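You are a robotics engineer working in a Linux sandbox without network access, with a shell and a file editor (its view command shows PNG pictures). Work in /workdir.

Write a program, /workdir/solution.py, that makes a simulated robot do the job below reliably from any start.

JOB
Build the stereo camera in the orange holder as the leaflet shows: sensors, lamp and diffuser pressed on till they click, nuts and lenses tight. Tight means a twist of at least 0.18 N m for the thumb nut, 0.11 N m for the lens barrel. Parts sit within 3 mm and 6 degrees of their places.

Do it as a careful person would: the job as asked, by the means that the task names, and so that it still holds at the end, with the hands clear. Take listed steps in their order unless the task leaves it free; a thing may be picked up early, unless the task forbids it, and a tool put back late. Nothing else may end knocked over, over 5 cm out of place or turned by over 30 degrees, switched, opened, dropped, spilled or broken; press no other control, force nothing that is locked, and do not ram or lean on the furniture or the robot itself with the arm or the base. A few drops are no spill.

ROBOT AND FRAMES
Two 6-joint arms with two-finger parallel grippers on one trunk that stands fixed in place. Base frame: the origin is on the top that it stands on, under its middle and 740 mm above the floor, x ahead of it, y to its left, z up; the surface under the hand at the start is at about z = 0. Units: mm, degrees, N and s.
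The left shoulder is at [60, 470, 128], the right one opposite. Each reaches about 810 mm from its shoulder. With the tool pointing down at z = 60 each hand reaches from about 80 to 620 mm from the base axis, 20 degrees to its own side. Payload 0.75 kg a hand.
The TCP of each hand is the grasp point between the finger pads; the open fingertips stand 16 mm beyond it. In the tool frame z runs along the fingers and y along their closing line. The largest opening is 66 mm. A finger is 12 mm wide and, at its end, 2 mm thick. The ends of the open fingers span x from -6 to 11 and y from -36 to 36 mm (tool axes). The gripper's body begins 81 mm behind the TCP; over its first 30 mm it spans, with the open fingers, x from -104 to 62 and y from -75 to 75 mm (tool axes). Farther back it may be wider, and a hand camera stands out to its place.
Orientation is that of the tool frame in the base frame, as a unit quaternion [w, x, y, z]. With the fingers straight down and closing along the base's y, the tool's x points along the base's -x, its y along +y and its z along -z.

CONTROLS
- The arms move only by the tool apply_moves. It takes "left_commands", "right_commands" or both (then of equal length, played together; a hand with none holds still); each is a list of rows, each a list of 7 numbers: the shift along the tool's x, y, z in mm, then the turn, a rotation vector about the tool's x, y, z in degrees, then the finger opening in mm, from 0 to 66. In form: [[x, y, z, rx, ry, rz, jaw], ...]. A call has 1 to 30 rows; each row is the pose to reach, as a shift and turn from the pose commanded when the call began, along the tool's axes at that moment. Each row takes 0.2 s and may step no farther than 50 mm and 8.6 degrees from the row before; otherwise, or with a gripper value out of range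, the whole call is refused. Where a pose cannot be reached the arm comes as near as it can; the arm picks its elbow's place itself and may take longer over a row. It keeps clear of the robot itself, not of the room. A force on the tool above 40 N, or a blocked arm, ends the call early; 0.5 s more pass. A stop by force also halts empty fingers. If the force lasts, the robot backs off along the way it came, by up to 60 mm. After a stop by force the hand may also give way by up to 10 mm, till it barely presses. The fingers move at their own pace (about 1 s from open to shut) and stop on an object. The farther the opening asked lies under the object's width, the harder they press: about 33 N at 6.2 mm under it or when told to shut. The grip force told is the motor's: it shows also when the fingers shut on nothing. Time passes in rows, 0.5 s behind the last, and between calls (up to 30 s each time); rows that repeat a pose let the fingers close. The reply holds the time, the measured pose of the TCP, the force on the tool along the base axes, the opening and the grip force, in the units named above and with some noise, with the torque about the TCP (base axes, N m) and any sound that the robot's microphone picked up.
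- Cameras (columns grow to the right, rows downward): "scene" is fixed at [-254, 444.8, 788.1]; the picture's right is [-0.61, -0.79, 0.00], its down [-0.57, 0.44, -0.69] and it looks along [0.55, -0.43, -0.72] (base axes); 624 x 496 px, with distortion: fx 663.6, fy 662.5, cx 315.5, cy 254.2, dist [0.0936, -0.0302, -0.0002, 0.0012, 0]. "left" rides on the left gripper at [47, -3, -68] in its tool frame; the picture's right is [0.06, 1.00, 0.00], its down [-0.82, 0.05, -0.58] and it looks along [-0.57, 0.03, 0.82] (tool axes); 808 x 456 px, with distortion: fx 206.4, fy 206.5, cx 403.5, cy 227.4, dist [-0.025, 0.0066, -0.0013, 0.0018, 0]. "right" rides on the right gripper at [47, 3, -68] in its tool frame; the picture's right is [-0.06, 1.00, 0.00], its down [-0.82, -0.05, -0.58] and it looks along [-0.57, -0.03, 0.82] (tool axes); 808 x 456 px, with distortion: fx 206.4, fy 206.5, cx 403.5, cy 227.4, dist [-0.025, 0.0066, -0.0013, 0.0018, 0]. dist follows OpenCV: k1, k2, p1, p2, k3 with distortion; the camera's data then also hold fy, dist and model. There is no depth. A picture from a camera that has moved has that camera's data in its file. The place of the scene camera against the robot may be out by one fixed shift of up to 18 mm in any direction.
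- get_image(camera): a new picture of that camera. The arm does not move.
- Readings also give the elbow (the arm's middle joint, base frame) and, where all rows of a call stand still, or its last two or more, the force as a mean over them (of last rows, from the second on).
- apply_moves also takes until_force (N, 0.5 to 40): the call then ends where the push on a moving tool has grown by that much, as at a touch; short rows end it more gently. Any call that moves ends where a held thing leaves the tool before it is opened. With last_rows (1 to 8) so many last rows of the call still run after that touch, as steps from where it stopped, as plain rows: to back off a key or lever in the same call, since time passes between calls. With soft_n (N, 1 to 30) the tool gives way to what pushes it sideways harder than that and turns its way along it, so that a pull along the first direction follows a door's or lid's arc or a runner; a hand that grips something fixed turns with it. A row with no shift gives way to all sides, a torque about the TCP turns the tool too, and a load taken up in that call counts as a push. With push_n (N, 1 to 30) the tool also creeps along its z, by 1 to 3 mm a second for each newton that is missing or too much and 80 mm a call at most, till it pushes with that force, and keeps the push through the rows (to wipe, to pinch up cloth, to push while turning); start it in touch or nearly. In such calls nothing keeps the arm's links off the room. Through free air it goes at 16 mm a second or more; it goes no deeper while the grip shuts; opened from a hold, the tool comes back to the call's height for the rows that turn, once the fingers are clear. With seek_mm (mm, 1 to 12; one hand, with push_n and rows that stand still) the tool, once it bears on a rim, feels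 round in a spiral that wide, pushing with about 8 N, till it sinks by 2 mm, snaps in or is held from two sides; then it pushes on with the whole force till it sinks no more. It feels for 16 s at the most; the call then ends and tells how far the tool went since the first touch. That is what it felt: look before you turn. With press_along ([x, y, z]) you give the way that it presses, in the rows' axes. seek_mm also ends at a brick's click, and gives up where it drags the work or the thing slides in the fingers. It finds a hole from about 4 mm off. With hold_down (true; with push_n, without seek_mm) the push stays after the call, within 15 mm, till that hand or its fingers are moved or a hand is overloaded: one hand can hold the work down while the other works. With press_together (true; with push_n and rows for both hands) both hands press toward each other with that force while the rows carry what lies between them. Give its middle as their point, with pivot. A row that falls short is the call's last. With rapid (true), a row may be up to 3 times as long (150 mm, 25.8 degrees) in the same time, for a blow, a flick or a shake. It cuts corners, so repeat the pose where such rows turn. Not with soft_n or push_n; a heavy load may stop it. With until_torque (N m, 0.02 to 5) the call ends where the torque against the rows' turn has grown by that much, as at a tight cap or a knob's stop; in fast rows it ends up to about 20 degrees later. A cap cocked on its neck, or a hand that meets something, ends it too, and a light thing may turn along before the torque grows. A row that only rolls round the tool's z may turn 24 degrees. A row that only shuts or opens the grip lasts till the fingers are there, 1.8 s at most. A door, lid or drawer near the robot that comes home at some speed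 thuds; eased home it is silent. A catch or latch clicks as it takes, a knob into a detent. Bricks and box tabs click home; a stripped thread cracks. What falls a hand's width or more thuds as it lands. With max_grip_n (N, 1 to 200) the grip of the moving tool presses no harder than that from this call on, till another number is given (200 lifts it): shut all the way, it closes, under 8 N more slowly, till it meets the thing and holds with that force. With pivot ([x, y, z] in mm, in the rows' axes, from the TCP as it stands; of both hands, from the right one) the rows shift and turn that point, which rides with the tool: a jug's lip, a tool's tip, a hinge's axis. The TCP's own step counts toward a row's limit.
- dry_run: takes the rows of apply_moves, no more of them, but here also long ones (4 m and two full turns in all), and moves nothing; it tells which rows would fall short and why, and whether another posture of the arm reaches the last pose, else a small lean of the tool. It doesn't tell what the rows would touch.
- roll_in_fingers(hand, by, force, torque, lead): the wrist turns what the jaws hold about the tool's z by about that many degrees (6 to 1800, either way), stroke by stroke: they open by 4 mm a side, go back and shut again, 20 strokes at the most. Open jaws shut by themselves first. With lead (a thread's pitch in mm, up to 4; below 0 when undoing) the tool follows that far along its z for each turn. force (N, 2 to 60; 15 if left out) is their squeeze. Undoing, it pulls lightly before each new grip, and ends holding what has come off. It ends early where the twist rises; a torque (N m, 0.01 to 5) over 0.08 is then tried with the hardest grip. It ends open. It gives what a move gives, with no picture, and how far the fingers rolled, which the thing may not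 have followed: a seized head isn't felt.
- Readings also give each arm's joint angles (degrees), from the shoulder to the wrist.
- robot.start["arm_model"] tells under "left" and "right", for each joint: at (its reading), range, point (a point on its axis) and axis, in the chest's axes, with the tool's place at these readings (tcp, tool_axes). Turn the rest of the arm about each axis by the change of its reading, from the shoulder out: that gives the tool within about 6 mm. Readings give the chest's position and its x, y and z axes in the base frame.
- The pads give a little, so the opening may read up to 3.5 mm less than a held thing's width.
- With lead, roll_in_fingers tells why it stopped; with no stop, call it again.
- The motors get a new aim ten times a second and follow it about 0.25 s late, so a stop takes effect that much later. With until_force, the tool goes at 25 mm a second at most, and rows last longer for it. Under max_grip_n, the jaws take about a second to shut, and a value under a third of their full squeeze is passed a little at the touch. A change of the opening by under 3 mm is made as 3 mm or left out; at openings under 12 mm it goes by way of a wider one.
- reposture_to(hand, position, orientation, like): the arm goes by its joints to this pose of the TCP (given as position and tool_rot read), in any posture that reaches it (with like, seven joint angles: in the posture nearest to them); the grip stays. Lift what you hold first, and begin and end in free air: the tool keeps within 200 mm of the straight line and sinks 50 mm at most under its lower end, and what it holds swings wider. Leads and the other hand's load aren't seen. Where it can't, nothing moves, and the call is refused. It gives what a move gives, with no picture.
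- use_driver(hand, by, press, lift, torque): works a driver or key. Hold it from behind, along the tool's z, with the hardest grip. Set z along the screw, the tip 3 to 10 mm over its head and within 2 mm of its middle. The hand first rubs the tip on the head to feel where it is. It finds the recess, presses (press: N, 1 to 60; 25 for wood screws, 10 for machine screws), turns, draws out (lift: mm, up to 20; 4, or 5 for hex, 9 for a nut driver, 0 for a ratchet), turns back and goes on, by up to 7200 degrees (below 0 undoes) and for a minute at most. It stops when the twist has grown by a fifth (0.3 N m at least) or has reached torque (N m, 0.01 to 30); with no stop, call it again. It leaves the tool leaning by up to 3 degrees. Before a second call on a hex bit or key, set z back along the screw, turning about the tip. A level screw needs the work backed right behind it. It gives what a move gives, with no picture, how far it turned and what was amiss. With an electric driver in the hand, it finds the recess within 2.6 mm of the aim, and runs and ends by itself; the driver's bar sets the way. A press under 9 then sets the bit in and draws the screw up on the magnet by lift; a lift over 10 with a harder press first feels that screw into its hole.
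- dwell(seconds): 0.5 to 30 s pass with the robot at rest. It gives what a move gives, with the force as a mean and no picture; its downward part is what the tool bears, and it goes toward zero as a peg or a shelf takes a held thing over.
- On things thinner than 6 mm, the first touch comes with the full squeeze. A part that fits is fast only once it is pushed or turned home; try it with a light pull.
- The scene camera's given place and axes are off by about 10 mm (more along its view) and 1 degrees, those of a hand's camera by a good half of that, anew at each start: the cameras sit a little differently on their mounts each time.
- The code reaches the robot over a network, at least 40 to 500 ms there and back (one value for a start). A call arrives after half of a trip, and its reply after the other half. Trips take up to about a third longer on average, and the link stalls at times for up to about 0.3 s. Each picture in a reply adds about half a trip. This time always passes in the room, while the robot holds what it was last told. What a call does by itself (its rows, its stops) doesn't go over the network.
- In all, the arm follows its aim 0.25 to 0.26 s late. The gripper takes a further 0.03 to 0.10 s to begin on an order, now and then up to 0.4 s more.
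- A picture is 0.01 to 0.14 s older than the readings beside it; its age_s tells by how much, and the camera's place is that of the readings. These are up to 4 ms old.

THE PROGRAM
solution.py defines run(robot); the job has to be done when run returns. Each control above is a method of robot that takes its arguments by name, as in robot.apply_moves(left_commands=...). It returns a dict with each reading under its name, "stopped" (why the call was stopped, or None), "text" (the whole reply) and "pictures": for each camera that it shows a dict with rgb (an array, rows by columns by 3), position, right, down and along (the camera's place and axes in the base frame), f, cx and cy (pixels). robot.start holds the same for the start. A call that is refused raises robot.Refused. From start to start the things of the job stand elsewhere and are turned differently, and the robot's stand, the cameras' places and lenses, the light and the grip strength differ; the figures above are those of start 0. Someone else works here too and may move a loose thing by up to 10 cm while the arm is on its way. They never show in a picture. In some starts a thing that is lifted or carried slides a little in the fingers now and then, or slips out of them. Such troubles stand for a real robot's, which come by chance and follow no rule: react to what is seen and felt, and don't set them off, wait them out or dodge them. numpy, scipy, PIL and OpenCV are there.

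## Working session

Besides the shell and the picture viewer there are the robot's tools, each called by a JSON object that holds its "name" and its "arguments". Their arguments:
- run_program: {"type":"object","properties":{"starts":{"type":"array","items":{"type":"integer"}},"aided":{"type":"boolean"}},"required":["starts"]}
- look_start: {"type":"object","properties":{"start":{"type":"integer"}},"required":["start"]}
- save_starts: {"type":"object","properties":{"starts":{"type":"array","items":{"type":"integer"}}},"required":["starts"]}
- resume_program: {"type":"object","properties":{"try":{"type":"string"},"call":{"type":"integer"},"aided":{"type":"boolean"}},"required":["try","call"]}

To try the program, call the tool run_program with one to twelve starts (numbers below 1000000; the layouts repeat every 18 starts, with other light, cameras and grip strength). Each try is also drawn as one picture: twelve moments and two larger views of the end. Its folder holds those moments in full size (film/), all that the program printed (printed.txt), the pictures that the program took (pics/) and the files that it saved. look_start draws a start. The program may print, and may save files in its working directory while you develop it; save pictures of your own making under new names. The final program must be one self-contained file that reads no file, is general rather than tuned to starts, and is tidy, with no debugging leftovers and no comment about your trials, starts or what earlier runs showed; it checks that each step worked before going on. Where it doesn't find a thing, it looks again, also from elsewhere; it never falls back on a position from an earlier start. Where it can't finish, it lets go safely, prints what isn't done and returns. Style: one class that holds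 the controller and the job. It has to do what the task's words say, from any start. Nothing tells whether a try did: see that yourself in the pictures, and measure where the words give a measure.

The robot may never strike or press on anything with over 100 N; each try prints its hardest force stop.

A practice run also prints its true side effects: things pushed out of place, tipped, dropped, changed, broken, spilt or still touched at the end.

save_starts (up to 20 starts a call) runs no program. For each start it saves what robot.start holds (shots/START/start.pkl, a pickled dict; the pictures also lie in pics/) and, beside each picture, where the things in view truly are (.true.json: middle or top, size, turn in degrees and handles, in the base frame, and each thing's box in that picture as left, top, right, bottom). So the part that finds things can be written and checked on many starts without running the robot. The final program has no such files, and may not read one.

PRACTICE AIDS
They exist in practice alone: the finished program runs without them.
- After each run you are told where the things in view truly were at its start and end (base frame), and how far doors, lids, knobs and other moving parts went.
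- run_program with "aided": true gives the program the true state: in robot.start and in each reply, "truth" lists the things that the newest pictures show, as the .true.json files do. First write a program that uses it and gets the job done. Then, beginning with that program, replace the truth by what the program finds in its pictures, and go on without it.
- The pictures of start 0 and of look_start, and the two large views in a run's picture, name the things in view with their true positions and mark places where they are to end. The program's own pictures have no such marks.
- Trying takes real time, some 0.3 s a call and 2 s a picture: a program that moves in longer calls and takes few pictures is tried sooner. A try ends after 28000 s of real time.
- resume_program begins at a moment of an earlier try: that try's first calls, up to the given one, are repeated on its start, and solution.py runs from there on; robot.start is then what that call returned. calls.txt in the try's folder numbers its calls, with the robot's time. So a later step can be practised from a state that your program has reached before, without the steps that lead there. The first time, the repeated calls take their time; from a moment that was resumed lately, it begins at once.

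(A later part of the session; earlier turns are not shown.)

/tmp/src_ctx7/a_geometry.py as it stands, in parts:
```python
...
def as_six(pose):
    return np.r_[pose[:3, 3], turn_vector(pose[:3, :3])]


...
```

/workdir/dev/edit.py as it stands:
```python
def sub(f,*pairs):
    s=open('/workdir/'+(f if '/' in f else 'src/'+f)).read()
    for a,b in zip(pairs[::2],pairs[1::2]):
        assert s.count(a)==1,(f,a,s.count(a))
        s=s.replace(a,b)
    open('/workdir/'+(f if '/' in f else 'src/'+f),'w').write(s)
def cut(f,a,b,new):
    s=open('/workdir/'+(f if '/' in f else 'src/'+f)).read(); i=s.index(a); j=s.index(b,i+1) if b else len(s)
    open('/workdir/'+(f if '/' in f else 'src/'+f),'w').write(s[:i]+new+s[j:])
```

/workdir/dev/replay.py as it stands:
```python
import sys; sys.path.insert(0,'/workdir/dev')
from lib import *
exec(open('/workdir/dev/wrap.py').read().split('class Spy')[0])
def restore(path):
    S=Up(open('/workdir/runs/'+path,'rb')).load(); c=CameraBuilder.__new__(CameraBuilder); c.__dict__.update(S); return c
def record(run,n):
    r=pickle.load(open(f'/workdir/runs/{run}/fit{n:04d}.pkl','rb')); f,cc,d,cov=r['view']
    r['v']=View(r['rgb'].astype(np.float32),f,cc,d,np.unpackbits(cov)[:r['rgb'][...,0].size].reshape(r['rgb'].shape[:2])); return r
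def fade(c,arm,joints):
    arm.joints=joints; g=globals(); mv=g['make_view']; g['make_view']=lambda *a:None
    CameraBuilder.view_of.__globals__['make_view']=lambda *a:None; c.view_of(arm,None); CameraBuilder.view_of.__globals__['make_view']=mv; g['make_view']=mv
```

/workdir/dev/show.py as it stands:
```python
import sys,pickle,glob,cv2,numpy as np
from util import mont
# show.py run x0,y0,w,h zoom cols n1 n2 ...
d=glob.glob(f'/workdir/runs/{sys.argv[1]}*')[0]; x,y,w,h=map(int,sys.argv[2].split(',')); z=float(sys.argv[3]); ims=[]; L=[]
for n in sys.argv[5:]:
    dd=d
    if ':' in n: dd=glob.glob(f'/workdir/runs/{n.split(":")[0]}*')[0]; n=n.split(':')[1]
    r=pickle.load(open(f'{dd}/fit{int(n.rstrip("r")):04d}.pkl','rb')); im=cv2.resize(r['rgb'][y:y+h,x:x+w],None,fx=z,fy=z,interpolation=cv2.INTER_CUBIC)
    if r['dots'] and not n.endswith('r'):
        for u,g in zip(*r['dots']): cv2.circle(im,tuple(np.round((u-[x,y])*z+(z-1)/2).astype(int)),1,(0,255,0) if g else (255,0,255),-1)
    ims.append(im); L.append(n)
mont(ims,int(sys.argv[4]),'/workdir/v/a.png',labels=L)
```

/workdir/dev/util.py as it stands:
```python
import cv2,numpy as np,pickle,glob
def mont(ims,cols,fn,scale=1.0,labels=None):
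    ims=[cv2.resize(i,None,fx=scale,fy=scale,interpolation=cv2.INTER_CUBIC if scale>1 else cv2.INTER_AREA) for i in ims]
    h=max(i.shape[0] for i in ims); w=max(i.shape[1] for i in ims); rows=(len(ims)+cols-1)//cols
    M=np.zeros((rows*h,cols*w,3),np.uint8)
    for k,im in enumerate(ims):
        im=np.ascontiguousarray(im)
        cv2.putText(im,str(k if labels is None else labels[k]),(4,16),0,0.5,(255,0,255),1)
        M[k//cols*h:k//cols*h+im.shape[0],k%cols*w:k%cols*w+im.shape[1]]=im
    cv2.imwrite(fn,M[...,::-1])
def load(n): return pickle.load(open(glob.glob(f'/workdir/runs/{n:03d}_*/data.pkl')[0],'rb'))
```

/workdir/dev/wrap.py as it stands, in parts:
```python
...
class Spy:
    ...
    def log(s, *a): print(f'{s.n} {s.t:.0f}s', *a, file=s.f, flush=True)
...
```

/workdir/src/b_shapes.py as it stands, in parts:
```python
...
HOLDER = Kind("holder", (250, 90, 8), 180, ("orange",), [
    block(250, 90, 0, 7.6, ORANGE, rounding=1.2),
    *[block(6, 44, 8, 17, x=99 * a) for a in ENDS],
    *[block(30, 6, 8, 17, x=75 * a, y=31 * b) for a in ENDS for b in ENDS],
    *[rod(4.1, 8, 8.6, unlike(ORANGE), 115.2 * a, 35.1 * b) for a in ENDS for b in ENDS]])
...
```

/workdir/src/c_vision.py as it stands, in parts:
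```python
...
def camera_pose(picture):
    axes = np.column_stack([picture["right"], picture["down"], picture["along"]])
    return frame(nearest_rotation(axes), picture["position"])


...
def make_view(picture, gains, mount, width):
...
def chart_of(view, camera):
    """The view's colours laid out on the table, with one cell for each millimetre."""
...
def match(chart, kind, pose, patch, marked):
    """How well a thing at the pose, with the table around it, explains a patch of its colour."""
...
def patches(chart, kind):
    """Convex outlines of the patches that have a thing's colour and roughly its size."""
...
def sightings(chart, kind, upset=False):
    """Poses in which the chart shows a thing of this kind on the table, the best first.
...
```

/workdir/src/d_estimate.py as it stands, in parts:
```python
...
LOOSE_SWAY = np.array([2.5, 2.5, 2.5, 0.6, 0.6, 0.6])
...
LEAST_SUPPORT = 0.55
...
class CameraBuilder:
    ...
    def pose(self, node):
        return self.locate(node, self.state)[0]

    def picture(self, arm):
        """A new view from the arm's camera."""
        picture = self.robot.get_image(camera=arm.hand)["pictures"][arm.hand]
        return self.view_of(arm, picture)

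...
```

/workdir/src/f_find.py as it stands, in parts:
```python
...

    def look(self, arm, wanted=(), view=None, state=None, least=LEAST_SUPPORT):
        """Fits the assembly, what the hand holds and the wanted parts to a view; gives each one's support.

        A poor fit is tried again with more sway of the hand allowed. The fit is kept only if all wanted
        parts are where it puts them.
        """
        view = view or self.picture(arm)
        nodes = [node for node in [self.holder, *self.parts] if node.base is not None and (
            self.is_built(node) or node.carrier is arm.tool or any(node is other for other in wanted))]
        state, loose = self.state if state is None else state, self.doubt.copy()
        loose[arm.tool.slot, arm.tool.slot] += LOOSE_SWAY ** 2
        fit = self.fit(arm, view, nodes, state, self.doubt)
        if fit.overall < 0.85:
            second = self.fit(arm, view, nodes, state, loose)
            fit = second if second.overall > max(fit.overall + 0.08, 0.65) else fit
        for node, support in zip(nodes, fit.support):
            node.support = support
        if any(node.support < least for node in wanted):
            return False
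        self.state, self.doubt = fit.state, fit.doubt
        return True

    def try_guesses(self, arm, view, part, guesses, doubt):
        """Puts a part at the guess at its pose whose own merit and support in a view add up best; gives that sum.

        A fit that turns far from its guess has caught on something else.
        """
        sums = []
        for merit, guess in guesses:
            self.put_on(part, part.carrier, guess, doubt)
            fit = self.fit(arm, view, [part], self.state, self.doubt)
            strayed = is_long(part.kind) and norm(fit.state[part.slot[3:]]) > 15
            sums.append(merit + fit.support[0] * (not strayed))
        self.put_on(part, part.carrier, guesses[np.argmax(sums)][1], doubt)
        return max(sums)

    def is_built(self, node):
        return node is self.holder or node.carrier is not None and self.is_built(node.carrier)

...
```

```bash
cd /workdir; sed -n '/^45[3-9] /,/^497 /p' runs/038_start79/log.txt | grep -v "travel" | cut -c1-170 | head -50; cd dev; python3 show.py 038_start79 204,60,400,300 1.1 3 457 459 461 463 489 491
```

```text
453 947s   fit l 0.88 d [ 0.2 -0.1 -0.  -0.  -0.1  0. ] hold:0.83 cove:0.99 nut:0.94 lens:0.72 lens:0.84
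453 947s   seated True lens 0.84 [-0.1 -0.3 -0.  -0.3  0.2 -0.1]
453 947s   seated True lens 0.84 [-0.1 -0.3 -0.  -0.3  0.2 -0.1]
453 947s   seated True lens 0.84 [-0.1 -0.3 -0.  -0.3  0.2 -0.1]
453 947s    truth [391, 93]z45 129 t0 [391, 165]z45 -145 t0
453 947s install l lens [-35.7   0.2  23.2   0.    0.  134.9] cover [ 0.7 -0.6 13.9  0.  -0.   0.2] [-36.   0.  23.] gap [-426.3  -86.1  -93.7 -132.6 -119.4    0.1] -> Tr
453 947s MARK task 9 lamp
457 958s   fit r 0.20 d [-0.4 -0.8  0.4  0.   0.2  0.1] hold:0.10 hous:0.12 cove:0.05 nut:0.20 lens:0.18 lamp:0.82
457 958s inspect r lamp [ 429.  -104.5   -0.    -0.    -0.  -167.1] -> True 
459 962s   fit r 0.15 d [ 0.1 -0.1 -0.1  0.  -0.   0. ] hold:0.29 lamp:0.12
459 962s pick r lamp [ 429.  -104.5   -0.    -0.    -0.  -167.1] grip17.5/9 -> False F[4. 3. 0.] w31.1 g0.1
459 962s bring_near  lamp [ 429.  -104.5   -0.    -0.    -0.  -167.1] -> None 
461 966s   fit r 0.19 d [-0.1  0.1  0.2  0.1  0.1  0. ] hold:0.02 hous:0.13 cove:0.09 nut:0.12 lens:0.17 lamp:0.88
461 966s inspect r lamp [ 429.1 -104.4   -0.    -0.     0.   177.1] -> True 
463 971s   fit r 0.15 d [ 0.2 -0.3 -0.2  0.  -0.   0.1] hold:0.28 lamp:0.14
463 971s pick r lamp [ 429.1 -104.4   -0.    -0.     0.   177.1] grip17.5/9 -> False F[-5. -5. -2.] w31.1 g0.2
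463 971s bring_near  lamp [ 429.1 -104.4   -0.    -0.     0.   177.1] -> None 
465 975s   fit r 0.18 d [-0.  -0.   0.1  0.   0.   0. ] hous:0.09 cove:0.12 nut:0.10 lens:0.16 lamp:0.84
465 975s inspect r lamp [ 429.  -104.7   -0.    -0.     0.   178.3] -> True 
467 979s   fit r 0.08 d [ 0.1 -0.1 -0.1  0.  -0.   0. ] hold:0.09 lamp:0.14
467 979s pick r lamp [ 429.  -104.7   -0.    -0.     0.   178.3] grip17.5/9 -> False F[-5. -4. -1.] w31.1 g0.1
467 979s bring_near  lamp [ 429.  -104.7   -0.    -0.     0.   178.3] -> None 
469 983s   fit r 0.20 d [-0.  -0.1  0.1 -0.   0.   0. ] hold:0.01 hous:0.13 cove:0.07 nut:0.15 lens:0.27 lamp:0.86
469 983s inspect r lamp [ 429.1 -104.7   -0.     0.    -0.  -177.9] -> True 
471 988s   fit r 0.10 d [ 0.2 -0.2 -0.2  0.  -0.   0. ] hold:0.15 lamp:0.12
471 988s pick r lamp [ 429.1 -104.7   -0.     0.    -0.  -177.9] grip17.5/9 -> False F[-5. -6. -2.] w31.1 g0.1
471 988s bring_near  lamp [ 429.1 -104.7   -0.     0.    -0.  -177.9] -> None 
473 992s   fit r 0.17 d [-0.  -0.   0.1  0.   0.1  0. ] hous:0.15 cove:0.06 nut:0.13 lens:0.18 lamp:0.86
473 992s inspect r lamp [ 429.  -104.9   -0.     0.     0.   178.5] -> True 
475 996s   fit r 0.08 d [ 0.  -0.2 -0.1  0.  -0.1  0. ] hold:0.12 lamp:0.11
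475 996s pick r lamp [ 429.  -104.9   -0.     0.     0.   178.5] grip17.5/9 -> False F[-4. -4. -2.] w31.1 g0.0
475 996s bring_near  lamp [ 429.  -104.9   -0.     0.     0.   178.5] -> None 
477 1000s   fit r 0.18 d [-0.  -0.1  0.1  0.1  0.1  0. ] hold:0.01 hous:0.02 cove:0.06 nut:0.14 lens:0.25 lamp:0.82
477 1000s inspect r lamp [ 428.8 -105.1   -0.     0.    -0.  -177.4] -> True 
479 1004s   fit r 0.04 d [ 0.2 -0.1 -0.1  0.   0.   0. ] lamp:0.12
479 1004s pick r lamp [ 428.8 -105.1   -0.     0.    -0.  -177.4] grip17.5/9 -> False F[-2. -1. -1.] w31.1 g0.1
479 1004s bring_near  lamp [ 428.8 -105.1   -0.     0.    -0.  -177.4] -> None 
481 1008s   fit r 0.18 d [-0.   0.   0.1  0.   0.1  0. ] hold:0.03 hous:0.06 cove:0.06 nut:0.10 lens:0.27 lamp:0.82
481 1008s inspect r lamp [ 428.6 -105.1   -0.    -0.     0.   177.3] -> True 
483 1012s   fit r 0.10 d [ 0.4 -0.2 -0.2  0.   0.   0. ] hold:0.09 hous:0.04 cove:0.02 nut:0.12 lamp:0.20
483 1012s pick r lamp [ 428.6 -105.1   -0.    -0.     0.   177.3] grip17.5/9 -> False F[-5. -5. -1.] w31.1 g0.0
483 1012s bring_near  lamp [ 428.6 -105.1   -0.    -0.     0.   177.3] -> None 
485 1016s   fit r 0.21 d [-0.  -0.   0.1  0.1  0.1  0. ] hold:0.02 hous:0.08 cove:0.07 nut:0.21 lens:0.21 lens:0.23 lamp:0.88
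485 1016s inspect r lamp [ 428.9 -105.4   -0.     0.    -0.  -174.4] -> True 
487 1021s   fit r 0.08 d [-0.1 -0.   0.2  0.   0.  -0. ] hous:0.09 cove:0.03 nut:0.22 lamp:0.12
487 1021s pick r lamp [ 428.9 -105.4   -0.     0.    -0.  -174.4] grip17.5/9 -> False F[-6. -5. -2.] w31.1 g0.1
487 1021s bring_near  lamp [ 428.9 -105.4   -0.     0.    -0.  -174.4] -> None 
489 1025s   fit r 0.24 d [-0.2  0.   0.2  0.1  0.2  0. ] hold:0.01 hous:0.14 cove:0.05 nut:0.29 lens:0.17 lens:0.33 lamp:0.93
489 1025s inspect r lamp [ 428.9 -105.7   -0.    -0.     0.   179.8] -> True 
491 1029s   fit r 0.10 d [-0.2  0.   0.2  0.   0.  -0. ] hous:0.15 cove:0.04 nut:0.25 lamp:0.18
```

View /workdir/v/a.png

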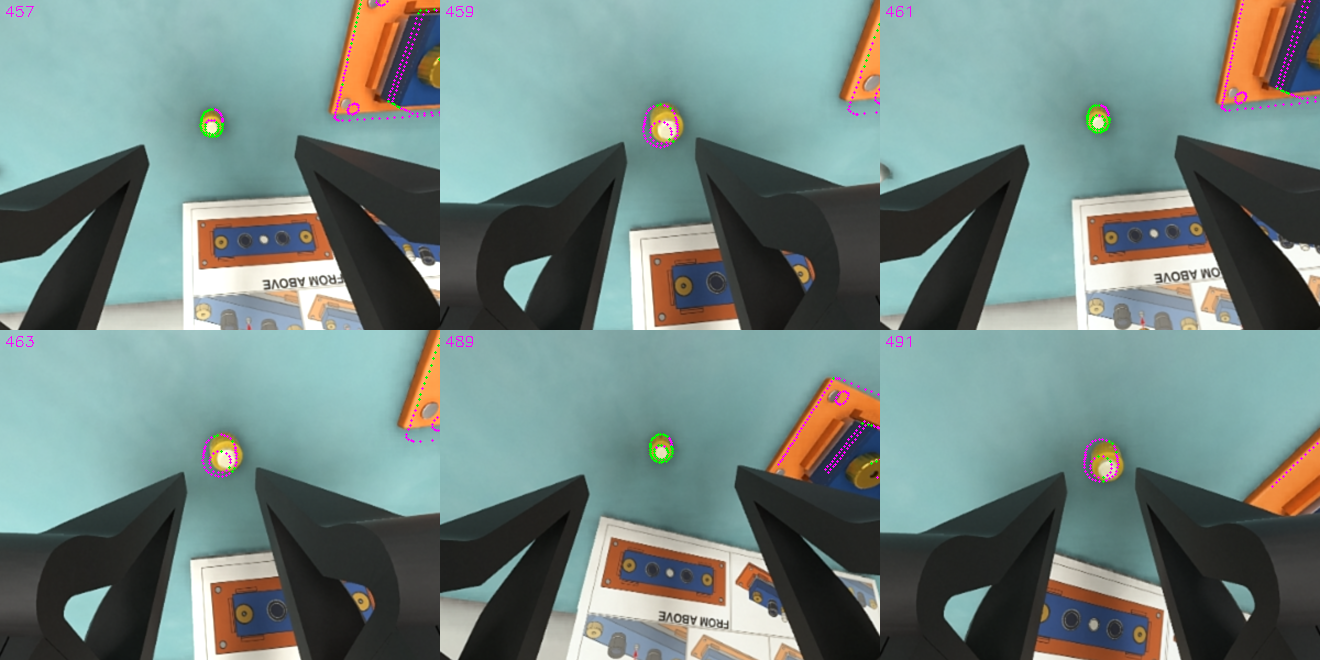

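```bash
cd /workdir; grep -n "fit r\|LOOSEfit r\|\* \|MARK task" runs/038_start79/log.txt | grep -v "snap\|torque grew\|twist against" | cut -d: -f2- | cut -c1-150 | awk '{print}' | head -75 | tail -62; sed -n '/^491 /,/^520 /p' runs/038_start79/log.txt | grep "fit\|pick\|put_down" | cut -c1-150 | head -14
```

```text
42 100s MARK task 0 housing
64 148s MARK task 1 board
89 201s MARK task 2 sensor
113 246s MARK task 3 sensor
137 301s MARK task 4 cover
161 350s MARK task 5 nut
232 493s MARK task 6 nut
236 504s   fit r 0.40 d [ -6.5  10.5 -11.2  -0.4   0.9  -3.3] hold:0.42 hous:0.66 cove:0.12 nut:0.88 nut:0.17
238 508s   fit r 0.18 d [ 0.8 -0.2 -0.5  0.2  0.2  0.1] hold:0.57 hous:0.17 cove:0.05
240 513s   fit r 0.36 d [-1.6 -0.   0.8 -0.2  0.4 -0.3] hold:0.35 hous:0.36 cove:0.14 nut:0.94 nut:0.25
242 519s   fit r 0.16 d [ 6.1 -1.  -1.2  0.2  0.2  0.7] hold:0.04 hous:0.58 cove:0.56 nut:0.09
244 522s   fit r 0.47 d [ 5.3 -0.8  0.3 -0.2 -0.3  0.6] hold:0.27 hous:0.59 cove:0.30 nut:0.82
244 522s   LOOSEfit r 0.73 d [ 0.3 -3.   8.6 -0.1 -1.   1. ] hold:0.78 hous:0.57 cove:0.52 nut:0.96
246 528s   fit r 0.20 d [ 2.2 -0.9 -0.7  0.3  0.4  0.2] hold:0.24 hous:0.40 cove:0.16 nut:0.10
246 528s   LOOSEfit r 0.69 d [ 2.7 -6.5  7.1  0.8 -1.   0.6] hold:0.80 hous:0.69 cove:0.19 nut:0.96
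252 543s   fit r 0.89 d [-0.3 -0.5  0.1 -0.  -0.1 -0. ] hold:1.00 nut:0.83
330 704s MARK task 7 lens
381 800s MARK task 8 lens
385 815s   fit r 0.85 d [-0.   0.7  1.1  0.  -0.  -0. ] lens:0.85
387 820s   fit r 0.23 d [ 0.1  0.3 -0.   0.   0.1 -0. ] lens:0.23
387 820s   LOOSEfit r 0.90 d [ 2.  -2.4  3.1  0.3 -0.1 -0. ] lens:0.90
394 835s   fit r 0.69 d [ 0.4 -0.7  0.5 -0.2 -0.1  0.2] hold:0.82 hous:0.51 cove:0.17 lens:0.89
453 947s MARK task 9 lamp
457 958s   fit r 0.20 d [-0.4 -0.8  0.4  0.   0.2  0.1] hold:0.10 hous:0.12 cove:0.05 nut:0.20 lens:0.18 lamp:0.82
459 962s   fit r 0.15 d [ 0.1 -0.1 -0.1  0.  -0.   0. ] hold:0.29 lamp:0.12
461 966s   fit r 0.19 d [-0.1  0.1  0.2  0.1  0.1  0. ] hold:0.02 hous:0.13 cove:0.09 nut:0.12 lens:0.17 lamp:0.88
463 971s   fit r 0.15 d [ 0.2 -0.3 -0.2  0.  -0.   0.1] hold:0.28 lamp:0.14
465 975s   fit r 0.18 d [-0.  -0.   0.1  0.   0.   0. ] hous:0.09 cove:0.12 nut:0.10 lens:0.16 lamp:0.84
467 979s   fit r 0.08 d [ 0.1 -0.1 -0.1  0.  -0.   0. ] hold:0.09 lamp:0.14
469 983s   fit r 0.20 d [-0.  -0.1  0.1 -0.   0.   0. ] hold:0.01 hous:0.13 cove:0.07 nut:0.15 lens:0.27 lamp:0.86
471 988s   fit r 0.10 d [ 0.2 -0.2 -0.2  0.  -0.   0. ] hold:0.15 lamp:0.12
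473 992s   fit r 0.17 d [-0.  -0.   0.1  0.   0.1  0. ] hous:0.15 cove:0.06 nut:0.13 lens:0.18 lamp:0.86
475 996s   fit r 0.08 d [ 0.  -0.2 -0.1  0.  -0.1  0. ] hold:0.12 lamp:0.11
477 1000s   fit r 0.18 d [-0.  -0.1  0.1  0.1  0.1  0. ] hold:0.01 hous:0.02 cove:0.06 nut:0.14 lens:0.25 lamp:0.82
479 1004s   fit r 0.04 d [ 0.2 -0.1 -0.1  0.   0.   0. ] lamp:0.12
481 1008s   fit r 0.18 d [-0.   0.   0.1  0.   0.1  0. ] hold:0.03 hous:0.06 cove:0.06 nut:0.10 lens:0.27 lamp:0.82
483 1012s   fit r 0.10 d [ 0.4 -0.2 -0.2  0.   0.   0. ] hold:0.09 hous:0.04 cove:0.02 nut:0.12 lamp:0.20
485 1016s   fit r 0.21 d [-0.  -0.   0.1  0.1  0.1  0. ] hold:0.02 hous:0.08 cove:0.07 nut:0.21 lens:0.21 lens:0.23 lamp:0.88
487 1021s   fit r 0.08 d [-0.1 -0.   0.2  0.   0.  -0. ] hous:0.09 cove:0.03 nut:0.22 lamp:0.12
489 1025s   fit r 0.24 d [-0.2  0.   0.2  0.1  0.2  0. ] hold:0.01 hous:0.14 cove:0.05 nut:0.29 lens:0.17 lens:0.33 lamp:0.93
491 1029s   fit r 0.10 d [-0.2  0.   0.2  0.   0.  -0. ] hous:0.15 cove:0.04 nut:0.25 lamp:0.18
493 1033s   fit r 0.40 d [-0.2 -0.2  0.1 -0.1  0.1  0. ] hold:0.03 hous:0.33 cove:0.19 lamp:0.93
493 1033s   LOOSEfit r 0.79 d [-0.4  1.6  5.2  0.9 -0.3  0.6] hold:0.68 hous:0.92 cove:0.65 lamp:0.96
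495 1037s   fit r 0.36 d [-0.6 -0.3 -1.5  0.3 -0.1 -0.2] hold:0.21 hous:0.17 cove:0.54 lamp:0.46
495 1037s   LOOSEfit r 0.80 d [ 0.3 -3.   3.5  0.8 -0.4  0.2] hold:0.59 hous:0.33 cove:0.85 lamp:0.98
501 1051s   fit r 0.97 d [-0.3 -0.4 -0.  -0.  -0.  -0.1] hold:0.96 lamp:0.97
526 1104s MARK task 10 diffuser
529 1115s   fit r 1.00 d [ 0. -0.  0.  0.  0.  0.] diff:1.00
531 1119s   fit r 0.11 d [-0. -0.  0.  0. -0.  0.] diff:0.11
531 1119s   LOOSEfit r 1.00 d [-0.9 -3.4  1.8 -0.1  0.1  0. ] diff:1.00
536 1129s    * apply_moves stopped in row 3 (right hand): the held thing left the tool; the commanded pose is now the measured one {}
548 1166s   fit r 0.98 d [-0.3 -0.1 -0.   0.   0.1  0.1] hold:0.83 diff:1.00
550 1172s   fit r 0.17 d [ 0.  0. -0.  0.  0. -0.] diff:0.17
550 1172s   LOOSEfit r 1.00 d [ 1.1 -2.1  2.  -0.1 -0.1  0. ] diff:1.00
557 1190s   fit r 0.59 d [ 0.7 -0.2  0.4  0.  -0.2  0.1] hold:0.83 hous:0.53 diff:0.94
491 1029s   fit r 0.10 d [-0.2  0.   0.2  0.   0.  -0. ] hous:0.15 cove:0.04 nut:0.25 lamp:0.18
491 1029s pick r lamp [ 428.9 -105.7   -0.    -0.     0.   179.8] grip17.5/9 -> False F[-5. -5. -3.] w31.1 g0.0
493 1033s   fit r 0.40 d [-0.2 -0.2  0.1 -0.1  0.1  0. ] hold:0.03 hous:0.33 cove:0.19 lamp:0.93
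493 1033s   LOOSEfit r 0.79 d [-0.4  1.6  5.2  0.9 -0.3  0.6] hold:0.68 hous:0.92 cove:0.65 lamp:0.96
495 1037s   fit r 0.36 d [-0.6 -0.3 -1.5  0.3 -0.1 -0.2] hold:0.21 hous:0.17 cove:0.54 lamp:0.46
495 1037s   LOOSEfit r 0.80 d [ 0.3 -3.   3.5  0.8 -0.4  0.2] hold:0.59 hous:0.33 cove:0.85 lamp:0.98
499 1046s pick r lamp [  -2.6   -2.6   21.5   -0.2   -0.1 -135. ] grip17.5/9 -> True F[-0.  1. -1.] w16.4 g33.4
501 1051s   fit r 0.97 d [-0.3 -0.4 -0.  -0.  -0.  -0.1] hold:0.96 lamp:0.97
506 1062s put_down r -> None F[0. 0. 0.] w30.4 g0.1
509 1072s   fit l 0.87 d [-0.1 -0.1 -0.  -0.1  0.1 -0. ] hold:0.94 hous:0.68 cove:0.77 nut:0.92 lens:0.33 lens:0.88 lamp:0.96
511 1075s   fit l 0.98 d [-0.1  0.2 -0.2 -0.   0.1  0. ] hold:1.00 lamp:0.96
514 1082s pick l lamp [ -2.7   0.   20.2  -0.4   0.  180. ] grip17.5/1 -> True F[-0.  2. -1.] w16.8 g33.0
515 1082s   fit l 0.86 d [-0.  0. -0.  0.  0.  0.] hold:1.00 hous:0.17 cove:0.17 lamp:0.85
517 1087s   fit l 0.88 d [ 0.   0.2  0.   0.   0.  -0. ] hold:1.00 cove:0.74 nut:0.83 lens:0.78 lens:0.98 lamp:0.97
```

```bash
cd /workdir; head -24 runs/038_start79/log.txt | cut -c1-130; cat > dev/poorfits.py <<'E'
import glob,re,sys
for f in sorted(glob.glob(f'/workdir/runs/{sys.argv[1]}*/log.txt')):
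    F={}
    for l in open(f):
        m=re.match(r'(\d+) \S+ +(LOOSE)?fit (.) ([\d.]+) d \[(.*?)\](.*)',l)
        if m: F[int(m[1])]=(m[3],float(m[4]),[float(x) for x in m[5].split()],bool(m[2]),m[6])
    out=[]
    for h in 'lr':
        A=[(n,v) for n,v in F.items() if v[0]==h]
        poor=[f'{n}:{v[1]:.2f}' for n,v in A if v[1]<0.6]
        jumps=[f'{n}:{max(map(abs,v[2][:3])):.0f}{"L"*v[3]}' for n,v in A if n>45 and max(map(abs,v[2][:3]))>3]
        out.append(f'{h} n{len(A)} loose{sum(v[3] for n,v in A)} poor {" ".join(poor[:6])}{"+"*(len(poor)>6)} jumps {" ".join(jumps[:5])}')
    print(f.split('/')[-2][1:],' | '.join(out))
E
python3 dev/poorfits.py 038; python3 dev/poorfits.py 033
```

```text
2 4s travel l [440. 300. 230.] gap [-0.1  0.6 -0.5 -0.   0.1 -0. ] -> True 
5 10s travel r [ 440. -300.  230.] gap [ 0.1 -1.6 -1.2 -0.1  0.2 -0.1] -> True 
7 14s travel l [250. 230. 250.] gap [-1.1  2.1  0.1  0.2  0.2 -0.2] -> True 
9 18s travel r [ 250. -230.  250.] gap [ 0.9  0.4  1.  -0.2 -0.1  0.1] -> True 
11 22s travel l [ 50. 240. 250.] gap [ 0.2 -0.2  1.1 -0.   0.   0. ] -> True 
13 27s travel r [  50. -240.  250.] gap [-1.4  1.3 -0.9  0.2  0.   0.2] -> True 
15 34s travel l [470. 440. 210.] gap [ 1.5 -0.6  0.4 -0.   0.1  0. ] -> True 
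17 41s travel r [ 470. -440.  210.] gap [-0.5  0.5 -1.2 -0.   0.1 -0.1] -> True 
19 45s travel l [270. 450. 210.] gap [-0.2  0.   0.8 -0.1 -0.1 -0.1] -> True 
21 48s travel r [ 270. -450.  210.] gap [ 2.1  0.3  0.5  0.3  0.1 -0.2] -> True 
23 53s travel l [300.  90. 210.] gap [ 0.7  0.3  1.3  0.1 -0.  -0.2] -> True 
24 53s   fit l 1.00 d [-1.4  5.6 -0.6  1.7  0.4 -0.1] hold:1.00
25 58s travel r [300. -90. 210.] gap [-0.2  0.9  3.2  0.1 -0.   0.2] -> True 
27 61s travel l [170. 120. 210.] gap [ 0.2 -0.6  1.  -0.2 -0.2  0.2] -> True 
29 64s travel r [ 170. -120.  210.] gap [-0.7  0.1  0.9 -0.1  0.   0.1] -> True 
31 70s travel l [ 20. 290. 210.] gap [-0.  -0.4  1.2  0.2  0.1  0.3] -> True 
33 76s travel r [  20. -290.  210.] gap [ 1.2  0.1 -0.   0.2 -0.  -0.2] -> True 
35 82s travel l [400. 220. 220.] gap [-1.   0.5  1.  -0.1  0.  -0.1] -> True 
36 82s   fit l 1.00 d [-1.4  0.5  0.2  0.   0.3 -1.4] hold:1.00
37 87s travel r [ 400. -220.  220.] gap [ 1.6  0.6 -2.2  0.1  0.  -0.1] -> True 
39 94s travel l [330. 330. 210.] gap [-0.6 -0.9 -0.3  0.  -0.1 -0. ] -> True 
41 100s travel r [ 330. -330.  210.] gap [ 0.1 -0.2 -0.2 -0.2  0.   0. ] -> True 
42 100s survey  -> True 
42 100s MARK task 0 housing
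38_start72 l n37 loose1 poor  jumps  | r n78 loose1 poor 446:0.44 jumps 
38_start73 l n104 loose0 poor  jumps  | r n10 loose0 poor  jumps 
38_start74 l n48 loose1 poor  jumps  | r n59 loose0 poor  jumps 78:3
38_start75 l n45 loose1 poor  jumps  | r n70 loose1 poor 66:0.59 178:0.57 jumps 
38_start76 l n95 loose3 poor 77:0.00 jumps  | r n25 loose0 poor  jumps 
38_start77 l n20 loose0 poor 27:0.37 47:0.58 49:0.59 55:0.51 65:0.55 67:0.52+ jumps  | r n9 loose0 poor 147:0.26 149:0.22 155:0.18 165:0.26 167:0.17 175:0.15+ jumps 
38_start78 l n42 loose2 poor 93:0.00 jumps  | r n64 loose1 poor  jumps 110:5
38_start79 l n100 loose1 poor  jumps  | r n36 loose7 poor 236:0.40 238:0.18 240:0.36 242:0.16 457:0.20 459:0.15+ jumps 236:11 242:6 244:9L 246:7L 387:3L
38_start80 l n80 loose1 poor  jumps  | r n43 loose2 poor  jumps 117:7
38_start82 l n78 loose0 poor  jumps  | r n37 loose0 poor 377:0.30 jumps 
38_start83 l n107 loose1 poor  jumps  | r n13 loose0 poor  jumps 148:4
38_start84 l n36 loose0 poor  jumps  | r n74 loose0 poor  jumps 
33_start13 l n0 loose0 poor  jumps  | r n0 loose0 poor  jumps 
33_start14 l n0 loose0 poor  jumps  | r n0 loose0 poor  jumps 
33_start15 l n0 loose0 poor  jumps  | r n0 loose0 poor  jumps 
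33_start17 l n0 loose0 poor  jumps  | r n0 loose0 poor  jumps 
33_start54 l n0 loose0 poor  jumps  | r n0 loose0 poor  jumps 
33_start65 l n0 loose0 poor  jumps  | r n0 loose0 poor  jumps 
33_start70 l n0 loose0 poor  jumps  | r n0 loose0 poor  jumps 
33_start9 l n0 loose0 poor  jumps  | r n0 loose0 poor  jumps 
```

```bash
cd /workdir; ls runs/038_start79/pics | head -12; cat dev/lib.py | head -40; cd dev; python3 - <<'E'
import cv2,glob
from util import mont
fs=sorted(glob.glob('/workdir/runs/038_start79/pics/*.png'))[:14]
fs=[f for f in fs if 'scene' not in f][:9]
mont([cv2.imread(f)[...,::-1] for f in fs],3,'/workdir/v/a.png',0.55,[f.split('/')[-1] for f in fs])
E
```

```text
000_left.json
000_left.png
000_right.json
000_right.png
000_scene.json
000_scene.png
003_left.json
003_left.png
007_right.json
007_right.png
010_left.json
010_left.png
import sys,glob,pickle,time,json
sys.path.insert(0,'/workdir/dev')
from util import mont,load
exec(compile(''.join(open(f).read() for f in sorted(glob.glob('/workdir/src/[a-z]_*.py'))),'src','exec'))
np.set_printoptions(precision=2,suppress=True,linewidth=200)
NAMES={'camera housing':HOUSING,'camera board':BOARD,'camera cover':COVER,'image sensor':SENSOR,'thumb nut':NUT,'lens barrel':LENS,'fill lamp':LAMP,'lamp diffuser':DIFFUSER,'camera leaflet':LEAFLET}
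def rd(r,h):
    w,x,y,z=r[h+'_tool_rot']; return frame(Rotation.from_quat([x,y,z,w]).as_matrix(),r[h+'_position'])
def overlay(c,arm,view,nodes,state,z=2):
    e=c.measure(arm,view,nodes,state,c.doubt,2); im=cv2.resize(np.clip(view.rgb,0,255).astype(np.uint8),None,fx=z,fy=z,interpolation=cv2.INTER_CUBIC)
    if e is not None:
        for u,g in zip(project(view,e.points),e.sharp&(np.abs(e.distance)<1)): cv2.circle(im,tuple(np.round(u*z+(z-1)/2).astype(int)),1,(0,255,0) if g else (255,0,255),-1)
    return im
```

View /workdir/v/a.png

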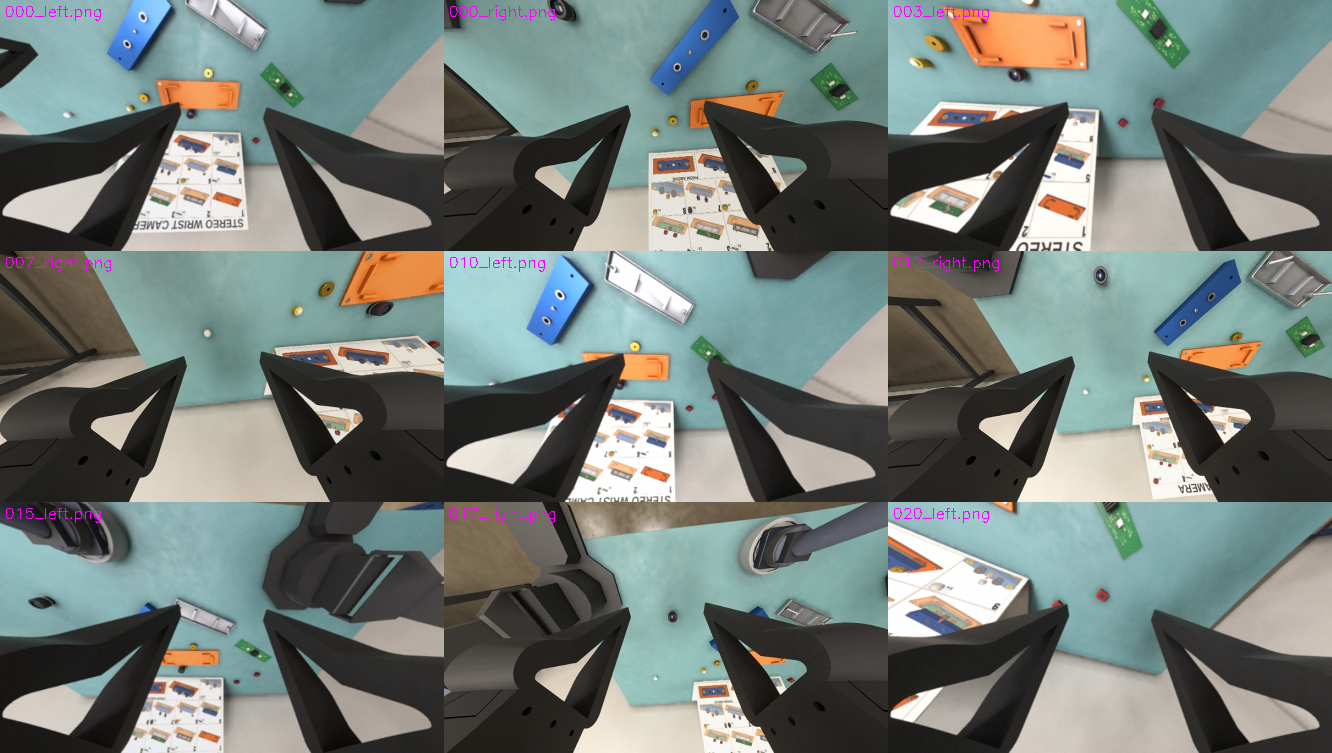

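```bash
cd /workdir/dev; cat util.py | tail -12; cat > t9.py <<'E'
from replay import *
run=sys.argv[1]; c=restore(f'{run}/{sys.argv[2]}.pkl')
print('arm errors',[c.state[a.slot].round(1) for a in c.arms], as_six(c.pose(c.holder)))
for f in sorted(glob.glob(f'/workdir/runs/{run}/pics/*.png'))[:24]:
    if 'scene' in f: continue
    p=load(f); hand='left' if 'left' in f else 'right'; arm=c.arms[hand=='right']
    v=make_view(p,arm.gains,arm.camera.base,66); ch=chart_of(v,camera_pose(p)); out=[]
    for patch in patches(ch,HOLDER):
        m,s,a=cv2.minAreaRect(patch); out.append(((np.array(m)+ch.corner).round(),np.round(sorted(s))))
    print(f.split('/')[-1],np.round(p['position']),[(round(s.score,2),round(s.seen,2)) for s in sightings(ch,HOLDER)[:1]],out[:2])
E
python3 t9.py 038_start79 42
```

```text
import cv2,numpy as np,pickle,glob
def mont(ims,cols,fn,scale=1.0,labels=None):
    ims=[cv2.resize(i,None,fx=scale,fy=scale,interpolation=cv2.INTER_CUBIC if scale>1 else cv2.INTER_AREA) for i in ims]
    h=max(i.shape[0] for i in ims); w=max(i.shape[1] for i in ims); rows=(len(ims)+cols-1)//cols
    M=np.zeros((rows*h,cols*w,3),np.uint8)
    for k,im in enumerate(ims):
        im=np.ascontiguousarray(im)
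        cv2.putText(im,str(k if labels is None else labels[k]),(4,16),0,0.5,(255,0,255),1)
        M[k//cols*h:k//cols*h+im.shape[0],k%cols*w:k%cols*w+im.shape[1]]=im
    cv2.imwrite(fn,M[...,::-1])
def load(n): return pickle.load(open(glob.glob(f'/workdir/runs/{n:03d}_*/data.pkl')[0],'rb'))
arm errors [array([ 0. , -0.1,  0.4, -0.4,  1.7, -1.6,  0.2, -0.3,  0.6]), array([0., 0., 0., 0., 0., 0., 0., 0., 0.])] [384.54 129.1   -0.     0.     0.    89.88]Traceback (most recent call last):
  File "/workdir/dev/t9.py", line 6, in <module>
    p=load(f); hand='left' if 'left' in f else 'right'; arm=c.arms[hand=='right']
  File "/workdir/dev/util.py", line 11, in load
    def load(n): return pickle.load(open(glob.glob(f'/workdir/runs/{n:03d}_*/data.pkl')[0],'rb'))
                                                                   ^^^^^^^
ValueError: Unknown format code 'd' for object of type 'str'
```

```bash
cd /workdir/dev; cat >> lib.py <<'E'
def saved(f):
    p=json.load(open(f[:-4]+'.json')); p['rgb']=np.ascontiguousarray(cv2.imread(f)[...,::-1]); return p
E
sed -i 's/p=load(f)/p=saved(f)/' t9.py; python3 t9.py 038_start79 42
```

```text
arm errors [array([ 0. , -0.1,  0.4, -0.4,  1.7, -1.6,  0.2, -0.3,  0.6]), array([0., 0., 0., 0., 0., 0., 0., 0., 0.])] [384.54 129.1   -0.     0.     0.    89.88]
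000_left.png [260. 178. 366.] [(np.float64(0.53), np.float64(0.93))] [(array([605.,  72.]), array([ 49., 151.])), (array([400., 113.]), array([104., 260.]))]
000_right.png [236. -64. 280.] [] [(array([361., 127.]), array([ 44., 181.])), (array([394.,  12.]), array([50., 91.]))]
003_left.png [395. 298. 299.] [(np.float64(0.5), 1)] [(array([732., 177.]), array([ 48., 120.])), (array([407., 114.]), array([109., 265.]))]
007_right.png [ 393. -297.  298.] [(np.float64(0.74), np.float64(0.51))] [(array([385.,  31.]), array([ 78., 146.]))]
010_left.png [205. 226. 318.] [(np.float64(0.67), np.float64(0.58))] [(array([407., 163.]), array([118., 166.]))]
012_right.png [ 203. -229.  316.] [] [(array([360.,  61.]), array([ 51., 179.]))]
015_left.png [  4. 238. 317.] [(np.float64(0.74), np.float64(0.55))] [(array([370., 146.]), array([ 73., 199.]))]
017_right.png [   5. -239.  318.] [] []
020_left.png [427. 423. 278.] [] []
023_right.png [ 427. -423.  278.] [] []
025_left.png [224. 448. 277.] [] []
028_right.png [ 221. -448.  277.] [] []
030_left.png [258. 112. 277.] [(np.float64(0.75), np.float64(1.0))] [(array([595.,  69.]), array([ 55., 126.])), (array([394., 118.]), array([103., 257.]))]
033_right.png [ 258. -113.  274.] [(np.float64(0.73), np.float64(0.52))] [(array([395.,  63.]), array([ 93., 165.])), (array([606., -54.]), array([ 63., 128.]))]
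035_left.png [153. 160. 277.] [(np.float64(0.96), np.float64(0.63))] [(array([387., 171.]), array([ 98., 157.]))]
038_right.png [ 152. -164.  277.] [] [(array([394.,  95.]), array([109., 201.]))]
041_left.png [  8. 334. 276.] [] []
044_right.png [   8. -336.  278.] [] []
047_left.png [378. 257. 286.] [(np.float64(0.59), np.float64(0.93))] [(array([402., 115.]), array([104., 264.])), (array([601.,  55.]), array([ 51., 157.]))]
050_right.png [ 373. -260.  290.] [] [(array([403.,  52.]), array([ 48., 175.])), (array([564., -50.]), array([ 41., 127.]))]
053_left.png [332. 282. 280.] [] [(array([400., 224.]), array([43., 95.]))]
056_right.png [ 325. -284.  278.] [] []
060_left.png [156. 148. 240.] [(np.float64(0.59), np.float64(0.52))] [(array([399.,  61.]), array([105., 152.]))]
```

```bash
cd /workdir; cat > /tmp/e1.py <<'E'
import sys; sys.path.insert(0,'/workdir/dev')
from edit import *
cut('f_find.py','    def look(','    def try_guesses','''    def look(self, arm, wanted=(), view=None, state=None, least=LEAST_SUPPORT):
        """Fits the assembly, what the hand holds and the wanted parts to a view; gives each one's support.

        A poor fit is tried again with more sway of the hand allowed. If the assembly still doesn't match,
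        the arm has lost its bearings and the rest is fitted alone. The fit is kept only if all wanted
        parts are where it puts them.
        """
        view = view or self.picture(arm)
        near = [part for part in self.parts if part.carrier is arm.tool or part in wanted]
        nodes = [node for node in [self.holder, *self.parts] if node in near or node.base is not None and self.is_built(node)]
        state, loose = self.state if state is None else state, self.doubt.copy()
        loose[arm.tool.slot, arm.tool.slot] += LOOSE_SWAY ** 2
        fit = self.fit(arm, view, nodes, state, self.doubt)
        if fit.overall < 0.85:
            second = self.fit(arm, view, nodes, state, loose)
            fit = second if second.overall > max(fit.overall + 0.08, 0.65) else fit
        for node, support in zip(nodes, fit.support):
            node.support = support
        if any(node.support < least for node in wanted):
            return False
        self.state, self.doubt = fit.state, fit.doubt
        return True

''') if False else None
E
grep -n "oriented" src/*.py; grep -E "^(44[0-9]|37[5-9]) .*fit" runs/038_start{72,82}/log.txt | cut -c1-170;  grep -E "^(66|178) .*fit" runs/038_start75/log.txt | cut -c1-170
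```

```text
src/d_estimate.py:100:        arm.bias, arm.drag, arm.adrift, arm.oriented, arm.grip = np.zeros(6), np.zeros(6), True, False, None
src/f_find.py:54:            arm.oriented = True
src/f_find.py:104:            if len(shots) > 2 * len(OVERVIEW) and all(arm.oriented for arm in self.arms):
runs/038_start72/log.txt:377 770s   fit r 0.86 d [-0.  -0.2 -0.2 -0.1  0.  -0.1] hold:0.84 lens:0.89
runs/038_start72/log.txt:379 777s   fit r 0.99 d [-0.2 -0.1 -0.2 -0.1  0.  -0. ] hold:1.00 lens:0.99
runs/038_start72/log.txt:441 896s   fit r 0.92 d [-0.1 -0.   0.2 -0.   0.1  0. ] hold:1.00 cove:0.99 nut:0.64 nut:0.96 lens:0.79 lens:0.89
runs/038_start72/log.txt:444 901s   fit r 0.83 d [ 0.   0.1  0.2 -0.   0.  -0. ] hold:1.00 hous:0.89 cove:0.56 nut:0.91 lens:0.65 lens:0.89 lamp:0.95
runs/038_start72/log.txt:446 908s   fit r 0.44 d [ 0.2  0.   0.  -0.  -0.  -0.1] hold:0.96 hous:0.25 cove:0.62
runs/038_start72/log.txt:449 920s   fit l 0.82 d [ 0.2 -0.  -0.   0.   0.   0. ] hold:1.00 hous:0.21 cove:0.95 nut:0.68 nut:0.89 lens:0.66 lens:0.82 lamp:0.95
runs/038_start82/log.txt:375 746s   fit r 0.89 d [ 0. -0. -0.  0.  0.  0.] hold:0.89 hous:0.83 cove:1.00 lens:0.86
runs/038_start82/log.txt:377 749s   fit r 0.30 d [ 0.2  0.  -0.  -0.   0.  -0. ] hold:0.92
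runs/038_start82/log.txt:379 752s   fit r 0.95 d [ 0.1 -0.   0.  -0.  -0.  -0. ] hold:0.94 hous:0.86 cove:1.00 lens:0.97
runs/038_start82/log.txt:448 878s   fit r 0.86 d [-0.   0.4 -0.1  0.2  0.  -0. ] hold:0.95 hous:0.09 cove:1.00 lens:0.75 lamp:0.97
66 146s   fit r 0.59 d [ 0.   0.1 -0.  -0.  -0.   0. ] hold:0.76 boar:0.54
66 146s   fit r 0.59 d [ 0.   0.1 -0.  -0.  -0.   0. ] hold:0.76 boar:0.54
178 375s   fit r 0.57 d [ 0.1 -0.1  0.1  0.  -0.  -0. ] hold:0.17 hous:0.48 cove:0.57 nut:0.66
178 375s   fit r 0.57 d [ 0.1 -0.1  0.1  0.  -0.  -0. ] hold:0.17 hous:0.48 cove:0.57 nut:0.66
```

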